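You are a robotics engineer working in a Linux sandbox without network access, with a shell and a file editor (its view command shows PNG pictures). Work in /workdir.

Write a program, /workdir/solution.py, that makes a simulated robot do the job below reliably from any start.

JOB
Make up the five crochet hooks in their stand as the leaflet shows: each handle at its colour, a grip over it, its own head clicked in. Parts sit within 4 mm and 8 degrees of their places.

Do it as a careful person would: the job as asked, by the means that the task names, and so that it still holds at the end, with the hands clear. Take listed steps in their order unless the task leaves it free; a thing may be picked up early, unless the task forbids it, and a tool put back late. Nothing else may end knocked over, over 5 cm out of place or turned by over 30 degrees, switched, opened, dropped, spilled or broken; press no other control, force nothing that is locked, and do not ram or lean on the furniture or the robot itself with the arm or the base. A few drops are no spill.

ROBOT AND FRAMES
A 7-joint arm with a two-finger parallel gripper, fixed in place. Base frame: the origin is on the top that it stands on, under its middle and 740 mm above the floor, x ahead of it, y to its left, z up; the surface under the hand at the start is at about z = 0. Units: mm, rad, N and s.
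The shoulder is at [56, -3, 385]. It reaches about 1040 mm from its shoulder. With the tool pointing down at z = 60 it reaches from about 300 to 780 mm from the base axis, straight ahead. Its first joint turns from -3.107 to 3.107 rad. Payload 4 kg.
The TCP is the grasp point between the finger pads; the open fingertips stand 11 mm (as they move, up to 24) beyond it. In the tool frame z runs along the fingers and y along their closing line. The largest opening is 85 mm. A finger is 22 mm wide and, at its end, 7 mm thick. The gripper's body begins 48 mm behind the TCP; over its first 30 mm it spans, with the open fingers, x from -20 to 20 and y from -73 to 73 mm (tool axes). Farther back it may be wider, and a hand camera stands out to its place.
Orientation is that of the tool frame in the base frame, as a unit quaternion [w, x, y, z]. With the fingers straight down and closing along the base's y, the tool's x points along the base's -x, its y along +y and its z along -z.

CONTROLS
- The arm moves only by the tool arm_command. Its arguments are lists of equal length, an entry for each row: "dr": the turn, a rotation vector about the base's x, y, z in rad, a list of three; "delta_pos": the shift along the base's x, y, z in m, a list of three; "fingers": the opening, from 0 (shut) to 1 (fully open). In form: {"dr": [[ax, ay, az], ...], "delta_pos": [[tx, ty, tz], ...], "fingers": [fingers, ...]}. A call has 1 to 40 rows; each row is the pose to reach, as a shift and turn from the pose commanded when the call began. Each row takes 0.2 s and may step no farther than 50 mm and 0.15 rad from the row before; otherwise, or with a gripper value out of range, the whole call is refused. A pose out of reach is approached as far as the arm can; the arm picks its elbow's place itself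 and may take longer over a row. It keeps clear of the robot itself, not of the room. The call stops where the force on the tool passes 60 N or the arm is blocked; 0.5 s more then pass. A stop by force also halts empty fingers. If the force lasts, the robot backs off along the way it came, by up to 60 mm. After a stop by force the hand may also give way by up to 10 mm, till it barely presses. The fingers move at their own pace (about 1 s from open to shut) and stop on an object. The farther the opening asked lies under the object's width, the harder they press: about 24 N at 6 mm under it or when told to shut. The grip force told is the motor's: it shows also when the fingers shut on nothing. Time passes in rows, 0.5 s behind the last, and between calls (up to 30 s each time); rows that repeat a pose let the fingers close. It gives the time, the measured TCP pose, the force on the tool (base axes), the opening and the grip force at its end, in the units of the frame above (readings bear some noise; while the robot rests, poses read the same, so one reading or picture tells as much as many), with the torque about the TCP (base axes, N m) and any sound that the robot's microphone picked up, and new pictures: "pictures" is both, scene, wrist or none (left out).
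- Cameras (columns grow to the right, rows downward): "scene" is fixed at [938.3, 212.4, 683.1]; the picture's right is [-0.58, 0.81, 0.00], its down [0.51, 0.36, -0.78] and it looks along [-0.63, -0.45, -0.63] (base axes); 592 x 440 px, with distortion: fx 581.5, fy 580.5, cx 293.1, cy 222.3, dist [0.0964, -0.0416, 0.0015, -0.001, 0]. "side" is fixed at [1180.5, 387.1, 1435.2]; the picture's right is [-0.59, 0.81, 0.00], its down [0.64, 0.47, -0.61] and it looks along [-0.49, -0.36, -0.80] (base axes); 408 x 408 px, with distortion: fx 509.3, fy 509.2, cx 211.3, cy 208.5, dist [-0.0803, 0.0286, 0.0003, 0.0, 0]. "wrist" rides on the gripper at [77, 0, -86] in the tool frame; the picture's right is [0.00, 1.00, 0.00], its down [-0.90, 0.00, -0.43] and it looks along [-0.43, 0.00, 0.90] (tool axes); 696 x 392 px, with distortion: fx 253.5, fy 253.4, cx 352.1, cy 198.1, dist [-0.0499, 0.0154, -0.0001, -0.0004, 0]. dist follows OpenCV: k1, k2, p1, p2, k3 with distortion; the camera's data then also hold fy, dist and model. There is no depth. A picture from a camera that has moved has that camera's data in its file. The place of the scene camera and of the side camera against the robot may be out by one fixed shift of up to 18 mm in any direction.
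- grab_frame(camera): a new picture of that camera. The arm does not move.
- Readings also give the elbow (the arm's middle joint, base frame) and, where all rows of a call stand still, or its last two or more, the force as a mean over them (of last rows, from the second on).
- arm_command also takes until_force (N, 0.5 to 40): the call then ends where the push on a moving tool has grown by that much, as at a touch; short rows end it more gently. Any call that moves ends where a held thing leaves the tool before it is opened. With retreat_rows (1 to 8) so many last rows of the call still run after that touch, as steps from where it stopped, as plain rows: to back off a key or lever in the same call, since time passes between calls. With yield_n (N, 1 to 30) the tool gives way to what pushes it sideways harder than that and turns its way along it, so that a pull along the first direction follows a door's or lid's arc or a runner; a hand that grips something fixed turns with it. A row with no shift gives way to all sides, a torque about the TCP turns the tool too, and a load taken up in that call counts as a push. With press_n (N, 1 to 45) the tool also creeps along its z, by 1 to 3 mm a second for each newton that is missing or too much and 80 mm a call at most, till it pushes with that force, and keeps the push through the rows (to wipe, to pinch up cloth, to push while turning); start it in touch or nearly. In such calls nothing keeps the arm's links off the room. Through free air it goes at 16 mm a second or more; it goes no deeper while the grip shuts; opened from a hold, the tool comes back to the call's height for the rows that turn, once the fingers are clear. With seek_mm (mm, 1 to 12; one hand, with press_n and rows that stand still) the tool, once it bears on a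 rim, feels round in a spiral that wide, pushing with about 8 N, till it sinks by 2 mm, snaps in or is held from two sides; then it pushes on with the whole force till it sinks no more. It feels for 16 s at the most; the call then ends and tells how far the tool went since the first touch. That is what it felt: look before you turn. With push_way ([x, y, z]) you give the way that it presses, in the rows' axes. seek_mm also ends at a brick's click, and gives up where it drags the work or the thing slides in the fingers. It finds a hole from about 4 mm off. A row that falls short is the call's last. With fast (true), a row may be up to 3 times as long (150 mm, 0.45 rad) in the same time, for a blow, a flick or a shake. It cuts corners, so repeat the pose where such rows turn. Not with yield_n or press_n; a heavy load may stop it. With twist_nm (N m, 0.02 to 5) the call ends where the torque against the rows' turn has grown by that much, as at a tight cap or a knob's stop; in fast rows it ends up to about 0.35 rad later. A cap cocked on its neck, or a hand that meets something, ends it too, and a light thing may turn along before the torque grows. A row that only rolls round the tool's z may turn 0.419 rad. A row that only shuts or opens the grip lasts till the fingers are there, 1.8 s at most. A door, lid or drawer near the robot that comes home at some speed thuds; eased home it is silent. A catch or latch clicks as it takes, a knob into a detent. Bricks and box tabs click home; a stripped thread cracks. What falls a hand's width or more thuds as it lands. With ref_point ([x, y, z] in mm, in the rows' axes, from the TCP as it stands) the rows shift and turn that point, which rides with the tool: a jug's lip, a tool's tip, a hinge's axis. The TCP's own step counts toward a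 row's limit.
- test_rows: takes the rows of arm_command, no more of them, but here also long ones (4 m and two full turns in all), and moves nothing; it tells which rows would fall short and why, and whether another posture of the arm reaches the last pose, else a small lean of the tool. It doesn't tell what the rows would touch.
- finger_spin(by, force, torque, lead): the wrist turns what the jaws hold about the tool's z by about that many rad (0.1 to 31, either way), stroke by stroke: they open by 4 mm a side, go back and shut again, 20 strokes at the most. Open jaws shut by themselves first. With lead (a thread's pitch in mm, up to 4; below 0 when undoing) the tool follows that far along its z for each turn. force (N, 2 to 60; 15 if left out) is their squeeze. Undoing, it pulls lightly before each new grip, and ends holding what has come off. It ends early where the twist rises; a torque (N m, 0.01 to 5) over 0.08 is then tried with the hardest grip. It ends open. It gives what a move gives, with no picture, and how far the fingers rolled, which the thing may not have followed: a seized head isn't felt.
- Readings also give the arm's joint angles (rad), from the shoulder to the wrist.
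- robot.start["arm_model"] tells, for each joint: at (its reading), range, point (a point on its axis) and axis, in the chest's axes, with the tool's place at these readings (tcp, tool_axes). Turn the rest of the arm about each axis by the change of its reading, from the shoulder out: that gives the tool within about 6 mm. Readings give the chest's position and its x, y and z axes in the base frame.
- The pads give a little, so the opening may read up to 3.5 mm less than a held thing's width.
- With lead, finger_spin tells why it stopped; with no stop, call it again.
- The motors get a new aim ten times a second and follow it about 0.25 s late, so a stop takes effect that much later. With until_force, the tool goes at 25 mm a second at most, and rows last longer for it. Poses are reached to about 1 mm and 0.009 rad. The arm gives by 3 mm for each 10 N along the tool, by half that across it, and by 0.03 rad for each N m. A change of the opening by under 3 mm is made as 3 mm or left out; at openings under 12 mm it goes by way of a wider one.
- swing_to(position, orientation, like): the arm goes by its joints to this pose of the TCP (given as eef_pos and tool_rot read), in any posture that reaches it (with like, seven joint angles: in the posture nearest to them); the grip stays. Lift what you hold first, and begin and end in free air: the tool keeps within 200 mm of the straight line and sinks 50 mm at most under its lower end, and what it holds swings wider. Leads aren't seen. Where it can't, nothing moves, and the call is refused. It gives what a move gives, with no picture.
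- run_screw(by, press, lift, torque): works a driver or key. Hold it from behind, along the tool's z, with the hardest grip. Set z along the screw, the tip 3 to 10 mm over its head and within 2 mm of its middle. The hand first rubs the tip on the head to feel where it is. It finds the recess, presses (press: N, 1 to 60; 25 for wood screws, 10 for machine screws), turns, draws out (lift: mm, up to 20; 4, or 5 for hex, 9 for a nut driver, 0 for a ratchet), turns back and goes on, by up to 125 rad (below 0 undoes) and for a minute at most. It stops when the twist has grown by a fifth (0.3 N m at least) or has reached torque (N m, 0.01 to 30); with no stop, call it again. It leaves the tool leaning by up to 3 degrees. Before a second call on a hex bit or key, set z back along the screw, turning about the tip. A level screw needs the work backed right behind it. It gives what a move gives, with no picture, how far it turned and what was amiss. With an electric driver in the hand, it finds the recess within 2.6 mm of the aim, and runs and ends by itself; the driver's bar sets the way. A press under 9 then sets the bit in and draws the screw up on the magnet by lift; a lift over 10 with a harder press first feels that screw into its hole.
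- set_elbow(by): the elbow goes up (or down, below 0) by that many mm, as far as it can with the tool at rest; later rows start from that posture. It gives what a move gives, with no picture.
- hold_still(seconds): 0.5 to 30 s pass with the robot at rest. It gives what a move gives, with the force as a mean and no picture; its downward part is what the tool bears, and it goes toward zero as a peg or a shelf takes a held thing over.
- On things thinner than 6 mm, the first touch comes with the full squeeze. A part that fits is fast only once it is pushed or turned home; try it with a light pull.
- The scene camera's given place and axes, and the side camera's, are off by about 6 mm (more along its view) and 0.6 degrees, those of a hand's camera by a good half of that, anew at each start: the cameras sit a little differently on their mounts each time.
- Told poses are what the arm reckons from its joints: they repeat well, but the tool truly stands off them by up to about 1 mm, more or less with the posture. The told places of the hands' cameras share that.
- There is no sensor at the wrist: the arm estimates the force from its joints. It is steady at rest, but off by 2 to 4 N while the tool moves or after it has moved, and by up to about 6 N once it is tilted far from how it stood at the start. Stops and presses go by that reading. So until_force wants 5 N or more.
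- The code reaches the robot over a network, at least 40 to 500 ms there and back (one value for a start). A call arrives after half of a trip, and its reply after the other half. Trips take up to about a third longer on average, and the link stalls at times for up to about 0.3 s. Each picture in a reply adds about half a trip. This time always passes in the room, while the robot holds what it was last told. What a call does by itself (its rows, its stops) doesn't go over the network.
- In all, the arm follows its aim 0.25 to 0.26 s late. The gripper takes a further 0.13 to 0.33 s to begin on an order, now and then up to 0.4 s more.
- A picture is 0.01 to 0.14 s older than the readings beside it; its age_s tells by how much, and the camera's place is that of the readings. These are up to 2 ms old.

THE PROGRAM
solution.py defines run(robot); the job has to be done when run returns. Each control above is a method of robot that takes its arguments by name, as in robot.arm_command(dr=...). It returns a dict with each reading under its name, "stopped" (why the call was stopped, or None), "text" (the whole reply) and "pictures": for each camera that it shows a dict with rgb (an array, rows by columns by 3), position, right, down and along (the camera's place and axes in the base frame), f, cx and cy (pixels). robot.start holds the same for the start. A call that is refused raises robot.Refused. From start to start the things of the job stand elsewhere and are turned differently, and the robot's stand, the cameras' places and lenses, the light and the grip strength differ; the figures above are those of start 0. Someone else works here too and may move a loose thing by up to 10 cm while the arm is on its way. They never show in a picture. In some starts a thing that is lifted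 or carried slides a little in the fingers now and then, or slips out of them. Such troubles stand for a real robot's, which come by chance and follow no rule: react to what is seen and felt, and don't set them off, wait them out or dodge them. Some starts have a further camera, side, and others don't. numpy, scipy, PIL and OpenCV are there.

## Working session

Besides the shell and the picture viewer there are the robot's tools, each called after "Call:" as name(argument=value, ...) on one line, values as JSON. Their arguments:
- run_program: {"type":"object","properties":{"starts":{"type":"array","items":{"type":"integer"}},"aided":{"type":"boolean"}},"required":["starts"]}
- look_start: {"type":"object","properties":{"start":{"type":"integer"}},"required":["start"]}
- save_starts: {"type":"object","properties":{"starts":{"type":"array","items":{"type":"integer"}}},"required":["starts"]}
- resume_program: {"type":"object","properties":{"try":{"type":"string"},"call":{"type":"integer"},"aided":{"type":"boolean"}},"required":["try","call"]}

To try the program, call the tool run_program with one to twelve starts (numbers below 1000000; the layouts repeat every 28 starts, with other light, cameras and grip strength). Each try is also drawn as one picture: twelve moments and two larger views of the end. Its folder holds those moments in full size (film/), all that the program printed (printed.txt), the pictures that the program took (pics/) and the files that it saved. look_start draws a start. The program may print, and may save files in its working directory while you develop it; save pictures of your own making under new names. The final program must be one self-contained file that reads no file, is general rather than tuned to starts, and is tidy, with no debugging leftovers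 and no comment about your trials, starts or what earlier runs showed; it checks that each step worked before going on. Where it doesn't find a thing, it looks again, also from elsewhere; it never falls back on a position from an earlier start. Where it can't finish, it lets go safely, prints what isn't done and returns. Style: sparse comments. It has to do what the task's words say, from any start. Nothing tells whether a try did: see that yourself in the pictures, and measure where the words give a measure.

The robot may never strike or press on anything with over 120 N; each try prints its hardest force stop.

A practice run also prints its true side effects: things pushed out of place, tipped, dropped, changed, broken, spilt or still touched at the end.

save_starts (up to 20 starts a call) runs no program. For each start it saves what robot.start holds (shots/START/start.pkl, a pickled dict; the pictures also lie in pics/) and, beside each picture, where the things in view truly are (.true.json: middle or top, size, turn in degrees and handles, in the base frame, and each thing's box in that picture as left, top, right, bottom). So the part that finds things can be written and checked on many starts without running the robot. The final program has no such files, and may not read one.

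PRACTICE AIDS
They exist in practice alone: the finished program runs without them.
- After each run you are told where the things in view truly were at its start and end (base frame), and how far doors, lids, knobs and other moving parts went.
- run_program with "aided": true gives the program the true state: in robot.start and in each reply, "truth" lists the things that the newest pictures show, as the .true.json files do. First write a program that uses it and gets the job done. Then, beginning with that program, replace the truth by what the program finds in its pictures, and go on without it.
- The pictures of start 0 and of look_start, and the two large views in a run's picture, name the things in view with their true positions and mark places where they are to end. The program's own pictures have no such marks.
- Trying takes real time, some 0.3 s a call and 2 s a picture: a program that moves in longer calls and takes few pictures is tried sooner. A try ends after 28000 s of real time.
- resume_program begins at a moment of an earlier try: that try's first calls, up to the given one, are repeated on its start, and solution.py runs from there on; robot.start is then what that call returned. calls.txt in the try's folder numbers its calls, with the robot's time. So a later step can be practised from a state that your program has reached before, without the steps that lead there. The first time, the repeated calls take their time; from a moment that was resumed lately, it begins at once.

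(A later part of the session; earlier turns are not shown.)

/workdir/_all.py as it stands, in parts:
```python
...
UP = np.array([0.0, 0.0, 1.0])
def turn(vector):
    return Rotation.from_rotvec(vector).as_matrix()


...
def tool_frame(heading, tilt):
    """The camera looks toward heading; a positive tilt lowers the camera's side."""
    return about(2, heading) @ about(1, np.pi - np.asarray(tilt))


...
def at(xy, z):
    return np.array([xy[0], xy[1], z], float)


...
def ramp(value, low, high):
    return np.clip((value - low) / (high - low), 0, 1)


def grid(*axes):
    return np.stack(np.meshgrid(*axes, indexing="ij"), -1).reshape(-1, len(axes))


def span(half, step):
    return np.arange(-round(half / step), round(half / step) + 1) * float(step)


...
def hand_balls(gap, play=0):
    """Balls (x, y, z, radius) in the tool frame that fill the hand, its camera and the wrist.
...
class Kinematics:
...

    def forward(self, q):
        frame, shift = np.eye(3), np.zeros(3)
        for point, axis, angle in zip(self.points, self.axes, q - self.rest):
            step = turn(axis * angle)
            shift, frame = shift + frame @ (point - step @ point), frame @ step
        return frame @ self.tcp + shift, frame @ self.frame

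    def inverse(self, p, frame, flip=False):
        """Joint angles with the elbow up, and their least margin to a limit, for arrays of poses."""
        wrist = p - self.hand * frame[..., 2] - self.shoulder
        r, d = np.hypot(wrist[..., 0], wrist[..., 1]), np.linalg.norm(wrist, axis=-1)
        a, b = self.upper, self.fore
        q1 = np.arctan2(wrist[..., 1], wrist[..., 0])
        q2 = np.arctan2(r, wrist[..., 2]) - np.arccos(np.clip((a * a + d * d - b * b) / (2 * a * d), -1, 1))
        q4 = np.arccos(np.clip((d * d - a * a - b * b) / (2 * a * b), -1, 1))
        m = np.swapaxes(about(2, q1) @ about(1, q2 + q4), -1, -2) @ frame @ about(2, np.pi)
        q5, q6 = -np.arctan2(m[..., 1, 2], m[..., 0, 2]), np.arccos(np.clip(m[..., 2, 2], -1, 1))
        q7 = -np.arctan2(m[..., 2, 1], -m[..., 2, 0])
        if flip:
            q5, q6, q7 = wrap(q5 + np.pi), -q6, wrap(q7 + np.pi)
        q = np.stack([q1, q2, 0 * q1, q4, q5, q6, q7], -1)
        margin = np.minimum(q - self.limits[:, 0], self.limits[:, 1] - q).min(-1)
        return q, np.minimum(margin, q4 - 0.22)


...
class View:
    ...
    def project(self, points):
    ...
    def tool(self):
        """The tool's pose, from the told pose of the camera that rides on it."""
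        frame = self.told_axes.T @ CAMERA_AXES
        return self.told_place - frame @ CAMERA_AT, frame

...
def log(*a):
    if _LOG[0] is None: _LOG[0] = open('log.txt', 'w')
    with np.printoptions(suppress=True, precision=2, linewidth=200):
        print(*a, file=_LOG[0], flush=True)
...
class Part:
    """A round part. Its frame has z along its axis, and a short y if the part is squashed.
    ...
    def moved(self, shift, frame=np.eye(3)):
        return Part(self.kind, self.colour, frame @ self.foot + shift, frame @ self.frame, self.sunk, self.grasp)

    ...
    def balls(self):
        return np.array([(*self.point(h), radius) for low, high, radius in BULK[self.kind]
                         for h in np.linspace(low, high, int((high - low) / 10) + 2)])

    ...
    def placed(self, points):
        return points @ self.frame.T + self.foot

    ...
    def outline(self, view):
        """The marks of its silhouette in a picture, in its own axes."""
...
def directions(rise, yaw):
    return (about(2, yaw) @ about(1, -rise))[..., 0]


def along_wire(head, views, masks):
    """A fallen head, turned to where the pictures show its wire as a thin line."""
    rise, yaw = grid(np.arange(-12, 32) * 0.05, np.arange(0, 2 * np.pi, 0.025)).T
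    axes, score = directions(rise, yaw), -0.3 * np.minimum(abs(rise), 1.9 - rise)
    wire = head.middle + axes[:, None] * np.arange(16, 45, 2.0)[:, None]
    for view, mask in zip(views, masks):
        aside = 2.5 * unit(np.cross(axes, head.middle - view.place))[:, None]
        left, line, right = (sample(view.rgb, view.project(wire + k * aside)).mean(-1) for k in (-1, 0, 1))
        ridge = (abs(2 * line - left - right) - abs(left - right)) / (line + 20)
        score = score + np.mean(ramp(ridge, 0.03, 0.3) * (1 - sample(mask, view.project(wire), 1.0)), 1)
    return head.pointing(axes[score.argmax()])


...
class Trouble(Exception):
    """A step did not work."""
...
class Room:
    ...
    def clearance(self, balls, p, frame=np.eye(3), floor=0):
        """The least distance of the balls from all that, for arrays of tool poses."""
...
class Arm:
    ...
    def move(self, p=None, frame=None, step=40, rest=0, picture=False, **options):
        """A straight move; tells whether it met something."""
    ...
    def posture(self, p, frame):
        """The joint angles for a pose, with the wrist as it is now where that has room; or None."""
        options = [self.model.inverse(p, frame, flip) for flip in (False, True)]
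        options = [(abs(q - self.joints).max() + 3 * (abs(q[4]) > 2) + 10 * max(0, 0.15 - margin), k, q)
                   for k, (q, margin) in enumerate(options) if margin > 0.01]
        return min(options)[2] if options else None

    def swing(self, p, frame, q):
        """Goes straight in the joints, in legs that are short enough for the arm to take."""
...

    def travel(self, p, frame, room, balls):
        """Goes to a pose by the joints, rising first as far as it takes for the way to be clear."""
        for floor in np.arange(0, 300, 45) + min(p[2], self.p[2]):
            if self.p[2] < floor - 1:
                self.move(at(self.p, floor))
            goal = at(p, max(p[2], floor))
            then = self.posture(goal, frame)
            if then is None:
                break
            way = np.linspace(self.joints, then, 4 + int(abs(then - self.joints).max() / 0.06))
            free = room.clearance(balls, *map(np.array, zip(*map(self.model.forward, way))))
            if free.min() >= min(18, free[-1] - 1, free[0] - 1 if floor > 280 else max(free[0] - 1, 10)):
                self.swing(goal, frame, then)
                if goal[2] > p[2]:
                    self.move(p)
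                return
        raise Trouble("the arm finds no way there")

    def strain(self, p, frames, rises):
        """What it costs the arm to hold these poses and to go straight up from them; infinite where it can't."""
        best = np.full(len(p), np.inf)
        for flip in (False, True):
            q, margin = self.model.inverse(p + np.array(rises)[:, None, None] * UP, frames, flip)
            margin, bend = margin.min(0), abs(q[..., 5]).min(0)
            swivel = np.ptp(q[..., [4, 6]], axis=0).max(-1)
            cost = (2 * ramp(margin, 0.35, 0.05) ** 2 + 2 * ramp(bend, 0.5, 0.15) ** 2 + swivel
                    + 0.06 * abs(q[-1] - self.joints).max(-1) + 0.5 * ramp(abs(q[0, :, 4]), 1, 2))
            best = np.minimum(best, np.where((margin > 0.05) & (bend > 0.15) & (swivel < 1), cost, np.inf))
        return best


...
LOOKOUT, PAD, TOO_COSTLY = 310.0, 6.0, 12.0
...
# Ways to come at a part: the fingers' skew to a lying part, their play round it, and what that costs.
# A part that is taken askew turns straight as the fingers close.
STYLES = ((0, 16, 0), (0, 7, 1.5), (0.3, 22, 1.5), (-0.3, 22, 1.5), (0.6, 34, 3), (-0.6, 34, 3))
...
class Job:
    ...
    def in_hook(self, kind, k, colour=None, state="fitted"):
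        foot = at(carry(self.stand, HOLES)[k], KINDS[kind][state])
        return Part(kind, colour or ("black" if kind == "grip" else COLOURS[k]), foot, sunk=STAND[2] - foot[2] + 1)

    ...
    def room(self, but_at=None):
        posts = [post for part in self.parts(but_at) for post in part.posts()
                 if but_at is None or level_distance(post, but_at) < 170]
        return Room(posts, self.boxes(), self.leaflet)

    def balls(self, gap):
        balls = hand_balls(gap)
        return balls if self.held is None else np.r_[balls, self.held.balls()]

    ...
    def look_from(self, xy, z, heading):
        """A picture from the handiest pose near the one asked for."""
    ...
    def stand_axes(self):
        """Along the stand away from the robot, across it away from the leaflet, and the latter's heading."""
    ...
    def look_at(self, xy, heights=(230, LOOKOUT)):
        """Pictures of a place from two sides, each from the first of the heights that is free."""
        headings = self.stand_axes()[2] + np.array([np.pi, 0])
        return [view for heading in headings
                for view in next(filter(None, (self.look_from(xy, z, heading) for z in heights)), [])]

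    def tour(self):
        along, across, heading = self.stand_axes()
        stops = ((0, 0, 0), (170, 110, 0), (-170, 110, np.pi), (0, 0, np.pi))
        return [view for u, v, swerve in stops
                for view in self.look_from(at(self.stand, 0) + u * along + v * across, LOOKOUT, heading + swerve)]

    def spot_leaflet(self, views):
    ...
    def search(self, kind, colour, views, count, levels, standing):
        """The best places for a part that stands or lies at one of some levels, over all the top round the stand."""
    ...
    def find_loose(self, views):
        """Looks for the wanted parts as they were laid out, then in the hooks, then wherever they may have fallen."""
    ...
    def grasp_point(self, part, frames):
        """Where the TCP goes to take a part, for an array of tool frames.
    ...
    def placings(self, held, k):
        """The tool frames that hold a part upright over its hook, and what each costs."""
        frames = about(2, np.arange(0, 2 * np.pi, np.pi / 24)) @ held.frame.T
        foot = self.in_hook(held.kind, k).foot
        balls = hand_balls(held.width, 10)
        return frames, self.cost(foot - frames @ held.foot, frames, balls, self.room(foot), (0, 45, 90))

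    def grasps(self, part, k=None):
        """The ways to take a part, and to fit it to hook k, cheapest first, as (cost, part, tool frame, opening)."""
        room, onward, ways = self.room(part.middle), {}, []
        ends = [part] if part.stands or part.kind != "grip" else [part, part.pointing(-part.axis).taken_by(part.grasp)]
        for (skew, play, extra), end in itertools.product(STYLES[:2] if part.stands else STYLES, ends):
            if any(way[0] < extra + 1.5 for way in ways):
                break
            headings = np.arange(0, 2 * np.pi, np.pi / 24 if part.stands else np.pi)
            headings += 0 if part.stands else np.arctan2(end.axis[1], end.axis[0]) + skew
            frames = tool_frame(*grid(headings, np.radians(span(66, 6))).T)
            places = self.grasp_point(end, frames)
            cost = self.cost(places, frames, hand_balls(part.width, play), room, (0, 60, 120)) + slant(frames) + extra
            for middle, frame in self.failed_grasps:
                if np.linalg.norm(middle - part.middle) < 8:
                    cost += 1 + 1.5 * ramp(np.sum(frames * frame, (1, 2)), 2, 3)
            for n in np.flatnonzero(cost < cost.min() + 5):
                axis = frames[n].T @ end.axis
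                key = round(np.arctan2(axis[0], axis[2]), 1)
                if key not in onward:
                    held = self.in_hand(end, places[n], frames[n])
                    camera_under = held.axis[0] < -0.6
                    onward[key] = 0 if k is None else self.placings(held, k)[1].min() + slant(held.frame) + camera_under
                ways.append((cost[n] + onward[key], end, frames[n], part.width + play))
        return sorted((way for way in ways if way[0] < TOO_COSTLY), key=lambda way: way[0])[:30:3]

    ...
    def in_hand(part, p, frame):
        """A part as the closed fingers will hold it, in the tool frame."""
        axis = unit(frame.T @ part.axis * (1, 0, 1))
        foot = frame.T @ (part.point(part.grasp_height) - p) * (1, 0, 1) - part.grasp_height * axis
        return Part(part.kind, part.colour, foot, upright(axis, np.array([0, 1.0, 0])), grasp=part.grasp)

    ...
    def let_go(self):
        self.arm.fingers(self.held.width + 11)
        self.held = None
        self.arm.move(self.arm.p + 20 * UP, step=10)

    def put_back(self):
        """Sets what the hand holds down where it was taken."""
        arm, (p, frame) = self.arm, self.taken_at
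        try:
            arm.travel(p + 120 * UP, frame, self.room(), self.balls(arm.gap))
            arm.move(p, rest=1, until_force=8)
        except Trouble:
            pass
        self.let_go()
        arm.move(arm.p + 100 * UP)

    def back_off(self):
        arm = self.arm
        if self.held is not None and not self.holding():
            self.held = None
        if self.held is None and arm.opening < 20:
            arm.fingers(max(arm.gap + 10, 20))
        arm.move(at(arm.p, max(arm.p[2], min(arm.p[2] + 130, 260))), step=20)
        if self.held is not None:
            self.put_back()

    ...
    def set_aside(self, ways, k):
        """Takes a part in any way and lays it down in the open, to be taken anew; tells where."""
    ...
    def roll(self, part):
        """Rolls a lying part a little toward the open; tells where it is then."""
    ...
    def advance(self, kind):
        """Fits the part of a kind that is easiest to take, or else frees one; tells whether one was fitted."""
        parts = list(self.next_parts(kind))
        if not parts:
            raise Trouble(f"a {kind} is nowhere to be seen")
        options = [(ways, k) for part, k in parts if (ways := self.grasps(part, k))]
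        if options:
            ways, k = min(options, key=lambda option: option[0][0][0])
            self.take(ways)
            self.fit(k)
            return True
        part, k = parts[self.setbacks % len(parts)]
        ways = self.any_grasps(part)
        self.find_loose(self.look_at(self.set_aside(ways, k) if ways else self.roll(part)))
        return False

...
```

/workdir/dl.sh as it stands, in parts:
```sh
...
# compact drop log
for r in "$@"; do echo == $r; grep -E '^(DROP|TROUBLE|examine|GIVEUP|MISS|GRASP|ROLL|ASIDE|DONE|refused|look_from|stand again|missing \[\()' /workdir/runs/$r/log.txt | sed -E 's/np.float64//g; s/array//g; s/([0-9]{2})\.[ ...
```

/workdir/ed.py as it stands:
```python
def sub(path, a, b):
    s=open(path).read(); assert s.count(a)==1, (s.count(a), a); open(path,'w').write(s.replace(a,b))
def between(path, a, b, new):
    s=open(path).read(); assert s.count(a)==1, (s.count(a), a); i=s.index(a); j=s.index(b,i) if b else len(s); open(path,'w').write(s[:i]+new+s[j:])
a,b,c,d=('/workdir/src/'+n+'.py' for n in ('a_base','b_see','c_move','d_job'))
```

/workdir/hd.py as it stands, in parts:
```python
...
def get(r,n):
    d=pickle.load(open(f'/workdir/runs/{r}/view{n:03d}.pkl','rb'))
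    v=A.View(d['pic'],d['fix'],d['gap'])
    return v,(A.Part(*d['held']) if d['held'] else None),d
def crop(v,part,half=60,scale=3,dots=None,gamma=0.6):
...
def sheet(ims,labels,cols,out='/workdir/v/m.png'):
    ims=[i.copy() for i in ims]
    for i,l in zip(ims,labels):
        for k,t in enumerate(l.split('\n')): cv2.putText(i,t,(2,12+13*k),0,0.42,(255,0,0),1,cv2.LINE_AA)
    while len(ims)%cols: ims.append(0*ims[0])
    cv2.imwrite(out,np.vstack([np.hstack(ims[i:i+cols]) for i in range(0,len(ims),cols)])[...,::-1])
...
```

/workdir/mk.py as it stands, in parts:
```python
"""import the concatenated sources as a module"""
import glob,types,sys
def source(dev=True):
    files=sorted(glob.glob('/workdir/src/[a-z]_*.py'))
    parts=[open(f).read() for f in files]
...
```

```bash
cd /workdir; f(){ sed -E 's/np.float64//g; s/ +/ /g; s/; the commanded.*one//; s/ F \[[^]]*\]//; s/\{.until_force.: ([0-9]+)\}/u\1/' | cut -c1-170; }; grep -v -E '^(VIEW|look_from|search|check|stand |slide)' runs/025_start27/log.txt | tail -14 | f; echo; grep -m1 -B12 'TROUBLE the arm finds no way' runs/025_start2/log.txt | grep -v -E '^(VIEW|look_from|search|check|stand |slide)' | f;  grep -m2 -B5 'TROUBLE the arm finds no way' runs/025_start2/log.txt | tail -6 | f; ls runs/025_start27/*.pkl | grep -v view; ls runs/025_start2/give*
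```

```text
 . 324.8 move [ 335.6 -236.1 28.3] -> [335.4, -236.3, 28.0] gap 16.0 q [-1.06 0.96 -0. 2.26 1.22 -0.44 0.19]
closed 16.0 28.4
 . 326.3 move [ 335.6 -236.1 53.3] -> [335.5, -236.4, 53.2] gap 16.0 q [-1.1 0.89 -0.06 2.27 1.33 -0.38 0.07]
 . 327.9 move [ 335.6 -236.1 148.3] -> [335.7, -236.1, 148.8] gap 16.0 q [-0.99 0.59 0.08 2.28 1.96 -0.49 -0.63]
ASIDE the yellow handle 11 [ 546.47 -392.48 28.82] 4.880250678521698
 . 332.8 move [ 335.6 -236.1 193.3] -> [335.6, -235.8, 193.5] gap 16.0 q [-0.91 0.46 0.19 2.25 2.16 -0.61 -0.86]
 . 333.9 move [ 335.6 -236.1 238.3] -> [335.1, -236.0, 238.7] gap 16.0 q [-0.84 0.34 0.27 2.21 2.33 -0.72 -1.06]
 . 335.0 move [ 335.6 -236.1 283.3] -> [335.5, -236.0, 283.1] gap 16.0 q [-0.79 0.24 0.32 2.14 2.46 -0.84 -1.22]
 . 336.2 move [ 335.6 -236.1 328.3] -> [335.9, -235.8, 328.5] gap 16.0 q [-0.75 0.16 0.35 2.06 2.56 -0.96 -1.37]
 . 337.3 move [ 335.6 -236.1 373.3] -> [335.8, -235.9, 373.3] gap 16.0 q [-0.73 0.09 0.36 1.97 2.63 -1.08 -1.48]
 . 338.4 move [ 335.6 -236.1 418.3] -> [335.4, -236.0, 418.8] gap 16.0 q [-0.71 0.04 0.36 1.86 2.68 -1.2 -1.58]
 . 339.8 move [ 335.6 -236.1 418.3] -> [335.5, -236.1, 418.4] gap 26.9 {'heard': 'thud'} q [-0.72 0.04 0.36 1.86 2.68 -1.2 -1.57]
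 . 341.1 move [ 335.6 -236.1 438.3] -> [336.0, -235.9, 438.4] gap 26.9 q [-0.71 0.03 0.36 1.81 2.7 -1.26 -1.61]
 . 342.4 move [ 335.6 -236.1 538.3] -> [335.9, -235.8, 538.6] gap 26.9 q [-0.7 0. 0.36 1.52 2.73 -1.55 -1.76]

 . 1204.2 move [ 306.6 -569. 25. ] u12 -> [306.0, -569.1, 24.6] gap 27.2 q [-1.43 1.24 0.02 1.85 0.78 -0.92 -0.07]
 . 1205.7 move [ 306.6 -569. 25. ] -> [306.0, -569.0, 24.5] gap 10.8 q [-1.43 1.24 0.02 1.85 0.78 -0.92 -0.07]
 . 1207.0 move [ 306.6 -569. 25. ] -> [305.9, -569.0, 24.5] gap 10.8 q [-1.43 1.24 0.02 1.85 0.78 -0.92 -0.07]
closed 10.8 32.7
 . 1208.5 move [ 306.6 -569. 50. ] -> [306.7, -568.3, 50.4] gap 10.8 q [-1.43 1.18 0.02 1.89 0.8 -0.9 -0.09]
 . 1209.8 move [ 306.6 -569. 145. ] -> [306.1, -568.5, 145.2] gap 10.8 q [-1.46 0.94 -0.02 1.96 0.9 -0.77 -0.22]
 . 1211.2 move [ 306.6 -569. 190. ] -> [306.4, -568.8, 190.6] gap 10.8 q [-1.48 0.83 -0.05 1.98 0.98 -0.7 -0.32]
 . 1212.3 move [ 306.6 -569. 235. ] -> [306.7, -568.7, 234.8] gap 10.8 q [-1.51 0.72 -0.09 1.97 1.09 -0.61 -0.46]
 . 1213.4 move [ 306.6 -569. 280. ] -> [306.9, -569.5, 280.3] gap 10.8 q [-1.54 0.63 -0.14 1.95 1.25 -0.55 -0.65]
 . 1214.6 move [ 306.6 -569. 325. ] -> [306.4, -568.5, 325.2] gap 10.8 q [-1.56 0.54 -0.17 1.91 1.46 -0.51 -0.89]
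 . 1215.8 move [ 306.6 -569. 370. ] -> [306.1, -568.9, 369.9] gap 10.8 q [-1.55 0.45 -0.15 1.86 1.68 -0.52 -1.16]
 . 1216.9 move [ 306.6 -569. 415. ] -> [306.8, -569.1, 414.9] gap 10.8 q [-1.51 0.38 -0.09 1.8 1.87 -0.58 -1.41]
TROUBLE the arm finds no way there
 . 1362.3 move [ 316.8 -574.2 237.8] -> [317.3, -573.8, 238.4] gap 10.8 q [-1.16 0.77 0.08 1.29 -0.2 0.92 -2.5 ]
 . 1363.5 move [ 316.8 -574.2 282.8] -> [316.7, -573.8, 282.5] gap 10.8 q [-1.17 0.72 0.07 1.22 -0.18 1.02 -2.52]
 . 1364.8 move [ 316.8 -574.2 327.8] -> [316.6, -573.6, 327.8] gap 10.8 q [-1.16 0.69 0.08 1.14 -0.18 1.14 -2.54]
 . 1365.9 move [ 316.8 -574.2 372.8] -> [317.1, -573.5, 373.3] gap 10.8 q [-1.16 0.66 0.1 1.03 -0.18 1.27 -2.55]
 . 1367.0 move [ 316.8 -574.2 417.8] -> [316.9, -573.9, 417.3] gap 10.8 q [-1.15 0.66 0.11 0.91 -0.18 1.4 -2.57]
TROUBLE the arm finds no way there
runs/025_start27/state030.pkl
runs/025_start2/giveup_grip4.pkl
runs/025_start2/giveup_handle3.pkl
```

```bash
cd /workdir; cat > t16.py <<'EOF'
import numpy as np,gu
A=gu.A; np.set_printoptions(suppress=True,precision=2,linewidth=200)
def diag(j,q0,p,frame,balls):
    arm=j.arm; arm.reply=dict(arm.reply); arm.reply['joint angles']=q0
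    then=arm.posture(p,frame); print('then',then)
    if then is None: return
    way=np.linspace(q0,then,9); P,F=map(np.array,zip(*map(arm.model.forward,way)))
    r=j.room(); print(' all',r.clearance(balls,P,F).round(0)); r.leaflet=None; print(' no leaflet',r.clearance(balls,P,F).round(0)); print(' z',P[:,2].round(), 'r',np.hypot(P[:,0],P[:,1]).round())
j=gu.job('runs/025_start27/state030.pkl'); print(j.leaflet, j.arm.model.limits.T)
q0=np.array([-0.7,0,0.36,1.52,2.73,-1.55,-1.76])
diag(j,q0,np.array([546,-392,310.]),A.tool_frame(j.stand_axes()[2],0),A.hand_balls(27))
diag(j,q0,np.array([546,-392,538.]),A.tool_frame(j.stand_axes()[2]+np.pi,0),A.hand_balls(27))
j=gu.job('runs/025_start2/giveup_handle3.pkl'); print(j.leaflet,j.stand)
p=[p for p in j.loose if p.colour=='purple' and p.kind=='handle'][0]
for w in j.grasps(p,3)[:1]+j.grasps(p,3)[-1:]:
    held=j.in_hand(w[1],j.grasp_point(w[1],w[2]),w[2]); fr,c=j.placings(held,3); f=fr[c.argmin()]; print('cost',w[0],c.min(),'tool z',f[:,2], 'camera up',f[2,0])
    for q0 in (np.array([-1.51,0.38,-0.09,1.8,1.87,-0.58,-1.41]),np.array([-1.15,0.66,0.11,0.91,-0.18,1.4,-2.57])):
        diag(j,q0,A.at(j.in_hook('handle',3).foot,415),f,np.r_[A.hand_balls(11),held.balls()])
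EOF
python3 t16.py
```

```text
[ 445.41 -438.96    3.2 ] [[-3.05 -2.2  -3.05  0.03 -3.05 -2.04 -3.05]
 [ 3.05  2.2   3.05  2.53  3.05  2.04  3.05]]
then [-0.68  0.84 -0.    0.88 -0.    1.42 -0.63]
 all [272. 273. 206. 127.  35. -22. -13.  50. 136.]
 no leaflet [272. 405. 439. 459. 478. 496. 489. 371. 245.]
 z [539. 601. 686. 748. 744. 662. 527. 391. 310.] r [409. 576. 704. 788. 838. 857. 833. 763. 672.]
then None
[ -13.56 -559.7     2.38] [ 124.85 -490.31    2.25]
cost 4.36624968674235 0.1705776916227868 tool z [ 0.47  0.36 -0.81] camera up -0.5877846413956836
then [-1.77  0.67 -0.    1.06 -0.42  1.89 -0.75]
 all [311. 184.  67.  -2. -13.  39.  80. 146. 126.]
 no leaflet [311. 344. 377. 386. 367. 305. 265. 203. 235.]
 z [413. 451. 464. 446. 406. 364. 342. 358. 415.] r [644. 710. 735. 723. 679. 613. 543. 490. 460.]
then [-1.77  0.67 -0.    1.06 -0.42  1.89 -0.75]
 all [254. 234. 222. 217. 217. 199. 172. 148. 126.]
 no leaflet [254. 234. 222. 217. 217. 213. 216. 223. 235.]
 z [415. 406. 400. 397. 396. 397. 401. 407. 415.] r [656. 630. 604. 579. 554. 529. 505. 482. 460.]
cost 6.880821321810677 0.25981289298281723 tool z [ 0.91 -0.12 -0.41] camera up -0.9135451361526528
then [-2.11  0.59 -0.    1.64 -0.99  1.61 -0.81]
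 all [304. 200.  89.  24.   8.  49. 134. 156. 132.]
 no leaflet [304. 310. 327. 323. 272. 209. 169. 168. 240.]
 z [413. 427. 407. 358. 298. 257. 259. 314. 415.] r [644. 687. 686. 646. 572. 486. 428. 427. 460.]
then [-2.11  0.59 -0.    1.64 -0.99  1.61 -0.81]
 all [266. 237. 221. 207. 183. 158. 142. 136. 132.]
 no leaflet [266. 237. 221. 207. 200. 201. 209. 222. 240.]
 z [415. 392. 377. 370. 369. 373. 383. 398. 415.] r [656. 620. 586. 555. 527. 504. 486. 471. 460.]
```

```bash
cd /workdir; f(){ sed -E 's/np.float64//g; s/ +/ /g' | cut -c1-200; }; awk '/^DROP a grip/{on=1} on' runs/025_start2/log.txt | grep -E '^(VIEW|search|examine|TROUBLE)' | head -14 | f | tr '\n' ';'; n=$(awk '/^DROP a grip/{on=1} on' runs/025_start2/log.txt | grep -m1 VIEW | cut -d' ' -f2); python3 - $n <<'EOF'
import cv2,numpy as np,sys
from hd import get,A
n=int(sys.argv[1]); ims=[]
for k in range(n,n+6):
    v=get('025_start2',k)[0]; c=np.round(v.project(np.array([146,-282,10.]))).astype(int)
    im=cv2.copyMakeBorder(255*(v.rgb/255)**0.7,300,300,300,300,0); c=np.clip(c,-200,(900,600))
    ims.append(cv2.resize(im[c[1]+260:c[1]+340,c[0]+260:c[0]+340],None,fx=3,fy=3,interpolation=cv2.INTER_CUBIC))
cv2.imwrite('v/m.png',np.clip(np.hstack(ims),0,255).astype(np.uint8)[...,::-1])
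EOF
```

```text
TROUBLE laid;VIEW 222;VIEW 223;VIEW 224;VIEW 225;VIEW 226;VIEW 227;search head green [10] True [(0.81, [67.0, -259.0, 30.0])];search head red [10] True [(0.79, [181.0, -356.0, 30.0])];search head blue [10] True [(0.83, [29.0, -226.0, 30.0])];search head yellow [10] True [(0.82, [105.0, -291.0, 30.0])];search grip black [0] True [(0.85, [-28.0, -281.0, 19.0]), (0.81, [-69.0, -342.0, 19.0]), (0.79, [196.0, -704.0, 20.0]), (0.79, [20.0, -338.0, 20.0])];VIEW 228;VIEW 229;
```

View /workdir/v/m.png

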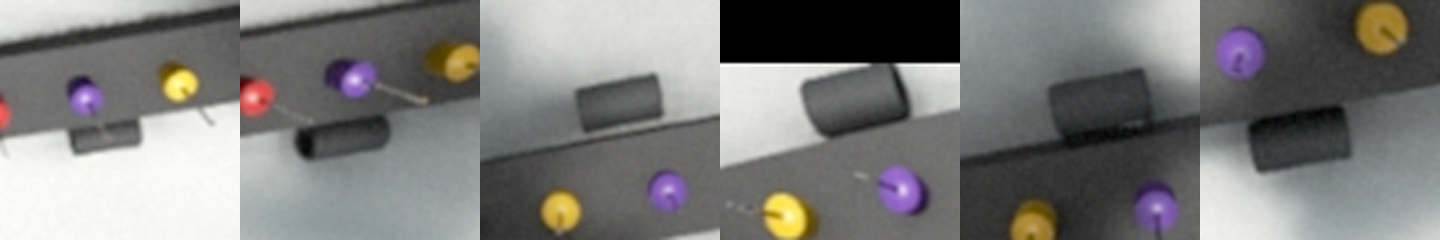

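```bash
cd /workdir; cat > /tmp/e1.py <<'EOF'
from ed import *
between(c,'    def travel(self','    def strain(','''    def way_is_clear(self, stops, room, balls, least):
        way = np.concatenate([np.linspace(a, b, 4 + int(abs(b - a).max() / 0.06)) for a, b in zip(stops, stops[1:])])
        free = room.clearance(balls, *self.model.forward(way))
        return free.min() >= min(18, free[-1] - 1, max(free[0] - 1, least))

    def detours(self, then):
        """Postures by which to go to another one with the arm drawn in or turned aside, the shortest way first."""
        now, limits = self.joints, self.model.limits
        changes = grid(span(0.9, 0.3), [0, -0.3, -0.6], [0], span(0.4, 0.4), span(0.5, 0.5), span(0.5, 0.5), [0])
        stops = (now + then) / 2 + changes * np.r_[np.ones(4), (then - now)[4:]]
        stops = stops[(stops[:, 1] > 0) & (stops > limits[:, 0] + 0.1).all(1) & (stops < limits[:, 1] - 0.1).all(1)]
        return stops[np.argsort(np.linalg.norm(stops - now, axis=1) + np.linalg.norm(stops - then, axis=1))]

    def travel(self, p, frame, room, balls):
        """Goes to a pose by the joints, rising first and going round as far as it takes for the way to be clear."""
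        for floor in np.arange(0, 300, 45) + min(p[2], self.p[2]):
            goal = at(p, max(p[2], floor))
            if self.posture(goal, frame) is None:
                break
            if self.p[2] < floor - 1:
                self.move(at(self.p, floor))
            then = self.posture(goal, frame)
            for by in [[]] + ([[q] for q in self.detours(then)] if floor > 280 else []):
                if self.way_is_clear([self.joints, *by, then], room, balls, -np.inf if floor > 280 else 10):
                    for q in by:
                        log("detour", self.joints, q, then)  # DEV
                        self.swing(*self.model.forward(q), q)
                    self.swing(goal, frame, then)
                    if goal[2] > p[2]:
                        self.move(p)
                    return
        raise Trouble("the arm finds no way there")

''')
between(a,'    def forward(self, q):','    def inverse(','''    def forward(self, q):
        """The TCP's place and the tool's frame, for joint angles or an array of them."""
        p, frame = self.tcp[:, None], self.frame
        for point, axis, angle in list(zip(self.points[..., None], self.axes, (q - self.rest).T))[::-1]:
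            step = turn(np.multiply.outer(angle, axis))
            p, frame = point + step @ (p - point), step @ frame
        return p[..., 0], frame

''')
between(d,'    def put_back(self):','    def back_off','''    def put_back(self):
        """Sets what the hand holds down where it was taken, or else as low as can be where it is."""
        arm, (p, frame) = self.arm, self.taken_at
        try:
            arm.travel(p + 120 * UP, frame, self.room(), self.balls(arm.gap))
        except Trouble:
            way = arm.p - np.arange(0, arm.p[2] + 100, 2)[:, None] * UP
            p = way[np.argmax(self.room().clearance(self.balls(arm.gap), way, arm.frame) < 2)]
        arm.move(p, rest=1, until_force=8)
        self.let_go()
        arm.move(arm.p + 100 * UP)

''')
sub(d,'''        return [view for u, v, swerve in stops
                for view in self.look_from(at(self.stand, 0) + u * along + v * across, LOOKOUT, heading + swerve)]
''','''        views = [view for u, v, swerve in stops
                 for view in self.look_from(at(self.stand, 0) + u * along + v * across, LOOKOUT, heading + swerve)]
        if not views:
            raise Trouble("the hand's camera can't be brought over the stand")
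        return views
''')
sub(d,'''        self.find_loose(self.look_at(self.set_aside(ways, k) if ways else self.roll(part)))
''','''        place = self.set_aside(ways, k) if ways else self.roll(part)
        self.find_loose(self.look_at(place) or self.tour())
''')
EOF
python3 /tmp/e1.py; cat > t17.py <<'EOF'
import numpy as np,gu,time
from hd import get
A=gu.A; np.set_printoptions(suppress=True,precision=2,linewidth=200)
def diag(j,q0,p,frame,balls):
    arm=j.arm; arm.reply=dict(arm.reply); arm.reply['joint angles']=q0
    then=arm.posture(p,frame); t=time.time(); D=arm.detours(then)
    ok=[k for k,q in enumerate(D) if arm.way_is_clear([q0,q,then],j.room(),balls,-np.inf)]
    print(len(D),len(ok),ok[:1],D[ok[:1]],'%.1f'%(time.time()-t))
j=gu.job('runs/025_start27/state030.pkl'); m=j.arm.model
print(m.forward(m.rest+0.1)[0], m.forward(np.array([m.rest+0.1]*2))[0][1], m.forward(m.inverse(np.array([400,-300,200.]),A.tool_frame(1,0.3))[0])[0])
diag(j,np.array([-0.7,0,0.36,1.52,2.73,-1.55,-1.76]),np.array([546,-392,310.]),A.tool_frame(j.stand_axes()[2],0),A.hand_balls(27))
j=gu.job('runs/025_start2/giveup_handle3.pkl')
p=[p for p in j.loose if p.colour=='purple' and p.kind=='handle'][0]
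for w in j.grasps(p,3)[:1]+j.grasps(p,3)[-1:]:
    held=j.in_hand(w[1],j.grasp_point(w[1],w[2]),w[2]); fr,c=j.placings(held,3); f=fr[c.argmin()]
    diag(j,np.array([-1.51,0.38,-0.09,1.8,1.87,-0.58,-1.41]),A.at(j.in_hook('handle',3).foot,300),f,np.r_[A.hand_balls(11),held.balls()])
j=gu.job('runs/025_start2/giveup_grip4.pkl'); V=[get('025_start2',n)[0] for n in range(222,228)]
for fall in A.FALLS: print([(round(s,2),p.middle.round()) for s,p in j.search('grip','black',V,1,*fall)])
EOF
python3 t17.py
```

```text
[458.8    2.36 242.86] [458.8    2.36 242.86] [ 401.   -299.1   200.18]
378 177 [3] [[-0.39  0.42  0.18  1.2   1.36 -0.06 -1.19]] 5.2
378 165 [3] [[-1.34  0.57 -0.04  1.53  0.74  0.51 -1.02]] 5.2
378 164 [2] [[-1.51  0.58 -0.04  1.77  0.43  0.44 -0.99]] 5.3
[(np.float64(0.4), array([ 158., -284.,   10.])), (np.float64(0.05), array([ 447., -543.,   30.])), (np.float64(0.04), array([ 160., -295.,   21.])), (np.float64(0.04), array([  40., -219.,   32.])), (np.float64(0.03), array([  21., -238.,   30.]))]
[(np.float64(0.04), array([ 431., -529.,   45.])), (np.float64(0.03), array([ 155., -298.,   41.])), (np.float64(0.03), array([-113., -107.,   45.])), (np.float64(0.03), array([  45., -228.,   41.])), (np.float64(0.02), array([  37., -246.,   47.]))]
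[(np.float64(0.07), array([ 166., -289.,   20.])), (np.float64(0.06), array([ 149., -280.,   19.])), (np.float64(0.06), array([  -0., -558.,   42.])), (np.float64(0.06), array([ 279., -433.,   42.])), (np.float64(0.02), array([-105., -111.,   54.]))]
```

```bash
cd /workdir; f(){ sed -E 's/np.float64//g; s/ +/ /g; s/; the commanded.*one//; s/ q \[.*//; s/\{.until_force.: ([0-9]+)\}/u\1/' | cut -c1-150; }; awk '/^DROP the green head/{on=1} on{print} /has not clicked/{on=0}' runs/025_start2/log.txt | awk '/^GRASP/{on=1} on' | grep -E '^(GRASP|close_in the green head|closed|slide|ENTER|HOME|MISS|handle top|TROUBLE|VIEW)' | f | tr '\n' ';' | cut -c1-1800
```

```text
GRASP the green head [ 272.73 -381.6 7.8 ] cost 5.58 tilt -42 opening 38;VIEW 307;close_in the green head score 0.97 share 0.70 [-0.33 -0.36 0.03] [49.74 28.45];VIEW 308;close_in the green head score 0.97 share 0.78 [ 0.06 -0.31 0.06] [49.98 28.01];closed 16.8 32.4;VIEW 309;VIEW 310;slide 1.0 1.74 against 1.74;handle top at [ 0.58 -1.01 12. ];ENTER head lag 2.9;MISS head 0;VIEW 311;VIEW 312;slide 1.0 1.76 against 1.76;handle top at [ 0.32 -0.85 12. ];ENTER head lag 3.1;MISS head 0;VIEW 313;VIEW 314;slide 1.75 1.81 against 1.76;handle top at [ 0.59 -1.14 12. ];ENTER head lag 3.0;MISS head 0;VIEW 315;VIEW 316;slide 1.75 1.85 against 1.77;handle top at [ 0.83 -1.34 12. ];ENTER head lag 2.2;HOME head short 4.2 ;HOME head short 3.5 ;HOME head short 3.2 ;HOME head short 0.6 ;TROUBLE the green head has not clicked in;
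```

```bash
cd /workdir; python3 - <<'EOF'
from hd import *
ims=[];L=[]
for n in (309,310,316):
    v,h,d=get('025_start2',n); p=h.moved(*v.tool())
    ims.append(crop(v,p,60,3,[(v.project(p.placed(p.outline(v)[:,0])),(255,255,255)),(v.project(p.point(np.array([0,6,40,50,60,68.])[:,None])),(255,0,0))])); L.append(str(n))
    print([(t['centre'],t['tilt'],t['yaw']) for t in d['truth'] if t['name']=='green hook head'], p.point(34).round(1), p.axis.round(2))
sheet(ims,L,3)
EOF
```

```text
[([219.0, -562.0, 176.0], 15, -3.0)] [ 218.6 -559.4  176.2] [ 0. -0.  1.]
[([219.0, -561.0, 156.0], 15, -3.0)] [ 218.9 -559.   156.2] [ 0. -0.  1.]
[([219.0, -562.0, 156.0], 15, -3.0)] [ 219.1 -559.1  156.2] [ 0. -0.  1.]
```

View /workdir/v/m.png

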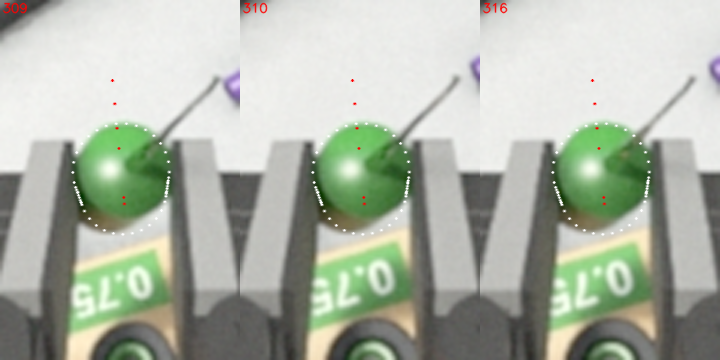

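```bash
cd /workdir; cat > /tmp/e1.py <<'EOF'
from ed import *
sub(d,'''        for (skew, play, extra), end in itertools.product(STYLES[:2] if part.stands else STYLES, ends):
''','''        square = part.stands or (part.kind == "head" and k is not None)
        for (skew, play, extra), end in itertools.product(STYLES[:2] if square else STYLES, ends):
''')
sub(d,'# A part that is taken askew turns straight as the fingers close.','# A handle or grip that is taken askew turns straight as the fingers close; a round head does not.')
sub(b,'''    axes, score = directions(rise, yaw), -0.3 * np.minimum(abs(rise), 1.9 - rise)
''','''    axes = directions(rise, yaw)
    score = -0.3 * np.minimum(abs(rise), 1.9 - rise) - ramp(head.centre * axes[:, 2] - head.middle[2], 3, 9)
''')
EOF
python3 /tmp/e1.py; python3 mk.py exp5.py
```

```text
(no output)
```

Call:
run_program(starts=[27,15], aided=true)

```text
start 27: the program ran to its end; ended at 3508 s after 1037 calls; force stops 0; side effects: none; picture: runs/026_start27/film.png
truly, at the start (base frame, mm): hook stand middle [403.0, -294.0, 17.0], turned -165.0 degrees; green hook handle middle [457.0, -78.0, 49.0], turned -177.0 degrees; rubber grip middle [597.0, -185.0, 20.0], turned 165.0 degrees; red hook handle middle [358.0, -84.0, 49.0], turned -177.0 degrees; rubber grip middle [613.0, -272.0, 20.0], turned -33.0 degrees; blue hook handle middle [557.0, -73.0, 49.0], turned -177.0 degrees; rubber grip middle [189.0, -387.0, 20.0], turned 29.0 degrees; purple hook handle middle [408.0, -81.0, 49.0], turned -177.0 degrees; rubber grip middle [133.0, -332.0, 20.0], turned -152.0 degrees; yellow hook handle middle [507.0, -76.0, 49.0], turned -177.0 degrees; rubber grip middle [65.0, -183.0, 20.0],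 turned 163.0 degrees; green hook head middle [240.0, -175.0, 44.0], turned -180.0 degrees; red hook head middle [390.0, -174.0, 44.0], turned -180.0 degrees; blue hook head middle [190.0, -175.0, 44.0], turned -180.0 degrees; purple hook head middle [340.0, -175.0, 44.0], turned -180.0 degrees; yellow hook head middle [290.0, -175.0, 44.0], turned -180.0 degrees
truly, at the end (base frame, mm): hook stand middle [403.0, -294.0, 17.0], turned -165.0 degrees; green hook handle middle [503.0, -267.0, 55.0], turned 26.0 degrees; rubber grip middle [454.0, -281.0, 78.0], turned 72.0 degrees; red hook handle middle [453.0, -281.0, 55.0], turned -156.0 degrees; rubber grip middle [503.0, -267.0, 78.0], turned -55.0 degrees; blue hook handle middle [402.0, -294.0, 55.0], turned -178.0 degrees; rubber grip middle [325.0, -211.0, 10.0], turned -90.0 degrees; purple hook handle middle [353.0, -307.0, 55.0], turned 40.0 degrees; rubber grip middle [370.0, -380.0, 10.0], turned 109.0 degrees; yellow hook handle middle [384.0, -241.0, 8.0], turned -78.0 degrees; rubber grip middle [403.0, -294.0, 78.0], turned 163.0 degrees; green hook head middle [504.0, -267.0, 120.0], turned -2.0 degrees; red hook head middle [453.0, -281.0, 120.0], turned -108.0 degrees; blue hook head middle [402.0, -294.0, 120.0], turned -148.0 degrees; purple hook head middle [340.0, -175.0, 44.0], turned -180.0 degrees; yellow hook head middle [290.0, -175.0, 44.0], turned -180.0 degrees

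start 15: the program ran to its end; ended at 4365 s after 1314 calls; force stops 0; side effects: none; picture: runs/026_start15/film.png
truly, at the start (base frame, mm): hook stand middle [172.0, -457.0, 17.0], turned -30.0 degrees; green hook handle middle [374.0, -444.0, 49.0], turned 129.0 degrees; rubber grip middle [304.0, -653.0, 20.0], turned -60.0 degrees; red hook handle middle [310.0, -367.0, 49.0], turned 129.0 degrees; rubber grip middle [348.0, -601.0, 20.0], turned 29.0 degrees; blue hook handle middle [437.0, -521.0, 49.0], turned 129.0 degrees; rubber grip middle [99.0, -267.0, 20.0], turned -135.0 degrees; purple hook handle middle [342.0, -405.0, 49.0], turned 129.0 degrees; rubber grip middle [-48.0, -332.0, 20.0], turned 171.0 degrees; yellow hook handle middle [405.0, -483.0, 49.0], turned 129.0 degrees; rubber grip middle [53.0, -248.0, 20.0], turned 116.0 degrees; green hook head middle [139.0, -202.0, 44.0], turned 147.0 degrees; red hook head middle [265.0, -284.0, 44.0], turned 147.0 degrees; blue hook head middle [97.0, -175.0, 44.0], turned 147.0 degrees; purple hook head middle [223.0, -257.0, 44.0], turned 147.0 degrees; yellow hook head middle [181.0, -230.0, 44.0], turned 147.0 degrees
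truly, at the end (base frame, mm): hook stand middle [172.0, -457.0, 17.0], turned -30.0 degrees; green hook handle middle [212.0, -193.0, 8.0], turned 57.0 degrees; rubber grip middle [262.0, -509.0, 78.0], turned -60.0 degrees; red hook handle middle [127.0, -432.0, 55.0], turned 131.0 degrees; rubber grip middle [173.0, -457.0, 78.0], turned -37.0 degrees; blue hook handle middle [173.0, -458.0, 55.0], turned 39.0 degrees; rubber grip middle [185.0, -281.0, 10.0], turned -123.0 degrees; purple hook handle middle [217.0, -483.0, 55.0], turned 129.0 degrees; rubber grip middle [217.0, -484.0, 78.0], turned -64.0 degrees; yellow hook handle middle [262.0, -509.0, 55.0], turned 108.0 degrees; rubber grip middle [127.0, -432.0, 78.0], turned -12.0 degrees; green hook head middle [139.0, -202.0, 44.0], turned 162.0 degrees; red hook head middle [127.0, -432.0, 120.0], turned 134.0 degrees; blue hook head middle [-187.0, -90.0, 8.0], turned -60.0 degrees; purple hook head middle [217.0, -483.0, 120.0], turned -106.0 degrees; yellow hook head middle [262.0, -508.0, 120.0], turned -161.0 degrees
```

```bash
cd /workdir; cat > dl2.py <<'EOF'
"""very compact drop stories"""
import sys,re
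for r in sys.argv[1:]:
    print('==',r); on=False; out=[]
    for l in open(f'/workdir/runs/{r}/log.txt'):
        l=re.sub(r'np.float64|array|the ','',l); w=l.split()
        if not w: continue
        num=lambda s:' '.join('%d'%float(x) for x in re.findall(r'-?\d+\.?\d*',s))
        if w[0]=='DROP' or (w[0]=='TROUBLE' and not on):
            if out: print(' '.join(out))
            out=[' '.join(w[:3])+' '+num(l.split(']')[0]) if w[0]=='DROP' else l.strip()]; on=True
        elif not on: continue
        elif w[0]=='examine': out.append('E%s(%s)'%(re.search(r'score (\S+)',l)[1][1:],num(l.split('[')[1])))
        elif w[0]=='GRASP': m=re.match(r'GRASP \w+ \w+ (\d?).*cost (\d+).*tilt (\S+) opening (\d+)',l); out.append('G%s[c%s t%s o%s]'%m.groups())
        elif w[0]=='TROUBLE' and w[1]!='laid': out.append('!'+' '.join(w[-4:])+'!')
        elif w[0] in('ROLL','ASIDE','MISS','detour','refused'): out.append(w[0]+('0' if w[0]=='ASIDE' and w[3]=='0' else ''))
        elif w[0] in('DONE','GIVEUP'): out.append(w[0]); on=False
    if out: print(' '.join(out))
EOF
python3 dl2.py 026_start27 026_start15 | cut -c1-700
```

```text
== 026_start27
DROP yellow handle 393 -252 8 E.60(395 -248 8) ROLL E.60(392 -238 8) ROLL !can't be got at! E.66(393 -238 7) ROLL !can't be got at! E.67(393 -238 8) ROLL !can't be got at! E.65(393 -238 7) ROLL !can't be got at! E.66(393 -238 8) GIVEUP
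DROP green handle 263 -211 8 E.69(271 -213 8) ROLL E.84(273 -230 7) G[c7 t-24 o18] refused DONE
DROP purple handle 274 -209 8 E.62(275 -209 8) ROLL E.79(276 -222 7) ROLL E.81(276 -241 8) G[c4 t-24 o27] detour detour MISS DONE
DROP a grip 331 -212 11 E.82(659 -215 10) G[c4 t-42 o38] !show in its place! G[c0 t-12 o38] E.57(132 -417 10) G[c4 t-24 o38]
DROP a grip 371 -352 11 G[c0 t-6 o38] !longer where it was! E.36(362 -355 10) ROLL E.19(197 -189 47) E.41(364 -361 10) ROLL E.43(366 -367 10) GIVEUP
DROP red head 456 -113 8 G[c0 t-0 o32] !is not in hand! E.67(473 -120 7) ROLL E.72(474 -138 7) G[c5 t-42 o23] DONE
DROP green head 540 -304 8 E.66(523 -318 7) G3[c4 t-24 o10] ASIDE G[c0 t-0 o32] !is not in hand! E.64(494 -166 7) G[c3 t-36 o32] DONE
DROP blue head 467 -42 8 E.45(488 -41 7) ROLL E.60(488 -32 7) ROLL E.74(488 -14 7) G[c5 t-42 o23] DONE
== 026_start15
DROP yellow handle 89 -358 8 E.79(98 -352 8) G3[c3 t-12 o32] ASIDE E.89(202 -362 8) G[c3 t-30 o27] !longer where it was! E.84(150 -288 8) G[c3 t-36 o27] DONE
DROP blue handle 286 -258 8 E.74(301 -240 8) G[c5 t-42 o18] DONE
DROP green handle 209 -201 8 E.67(211 -207 7) ROLL !can't be got at! E.65(212 -207 7) ROLL !can't be got at! E.69(212 -206 7) ROLL E.59(213 -205 7) ROLL E.60(214 -203 7) ROLL E.61(216 -200 7) ROLL E.61(218 -197 7) GIVEUP
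DROP a grip 265 -450 11 E.53(410 -222 10) G[c4 t-36 o38] DONE
DROP a grip 183 -277 11 E.21(390 -376 10) G[c4 t54 o38] DONE
DROP a grip 95 -354 11 E.67(93 -353 10) ROLL E.56(96 -348 10) ROLL E.58(99 -342 10) G1[c7 t60 o29] ASIDE detour E.70(-45 -354 10) G[c4 t-24 o38] MISS DONE
DROP red head 145 -248 8 E.79(151 -251 9) G3[c6 t-18 o19] !way to red head! E.70(151 -251 9) ROLL E.74(151 -251 10) G3[c8 t-18 o19] ASIDE E.69(153 -258 10) G3[c9 t12 o19] ASIDE E.87(353 -582 7) G[c3 t-36 o32] DONE
DROP purple head 23 -424 8 E.76(4 -407 7) G[c5 t-30 o32] DONE
DROP yellow head 483 -528 8 E.65(473 -505 7) G3[c7 t48 o10] ASIDE E.78(353 -583 7) G[c4 t54 o32] DONE
DROP blue head 106 -223 8 E.61(127 -238 7) ROLL E.77(121 -247 7) G3[c7 t-24 o10] ASIDE E.82(352 -584 7) G[c4 t-42 o32] detour !is not in hand! detour detour E.83(-173 -82 7) ROLL !can't be got at! detour detour detour E.86(-173 -82 7) ROLL !can't be got at! detour detour detour E.83(-174 -82 7) GIVEUP
```

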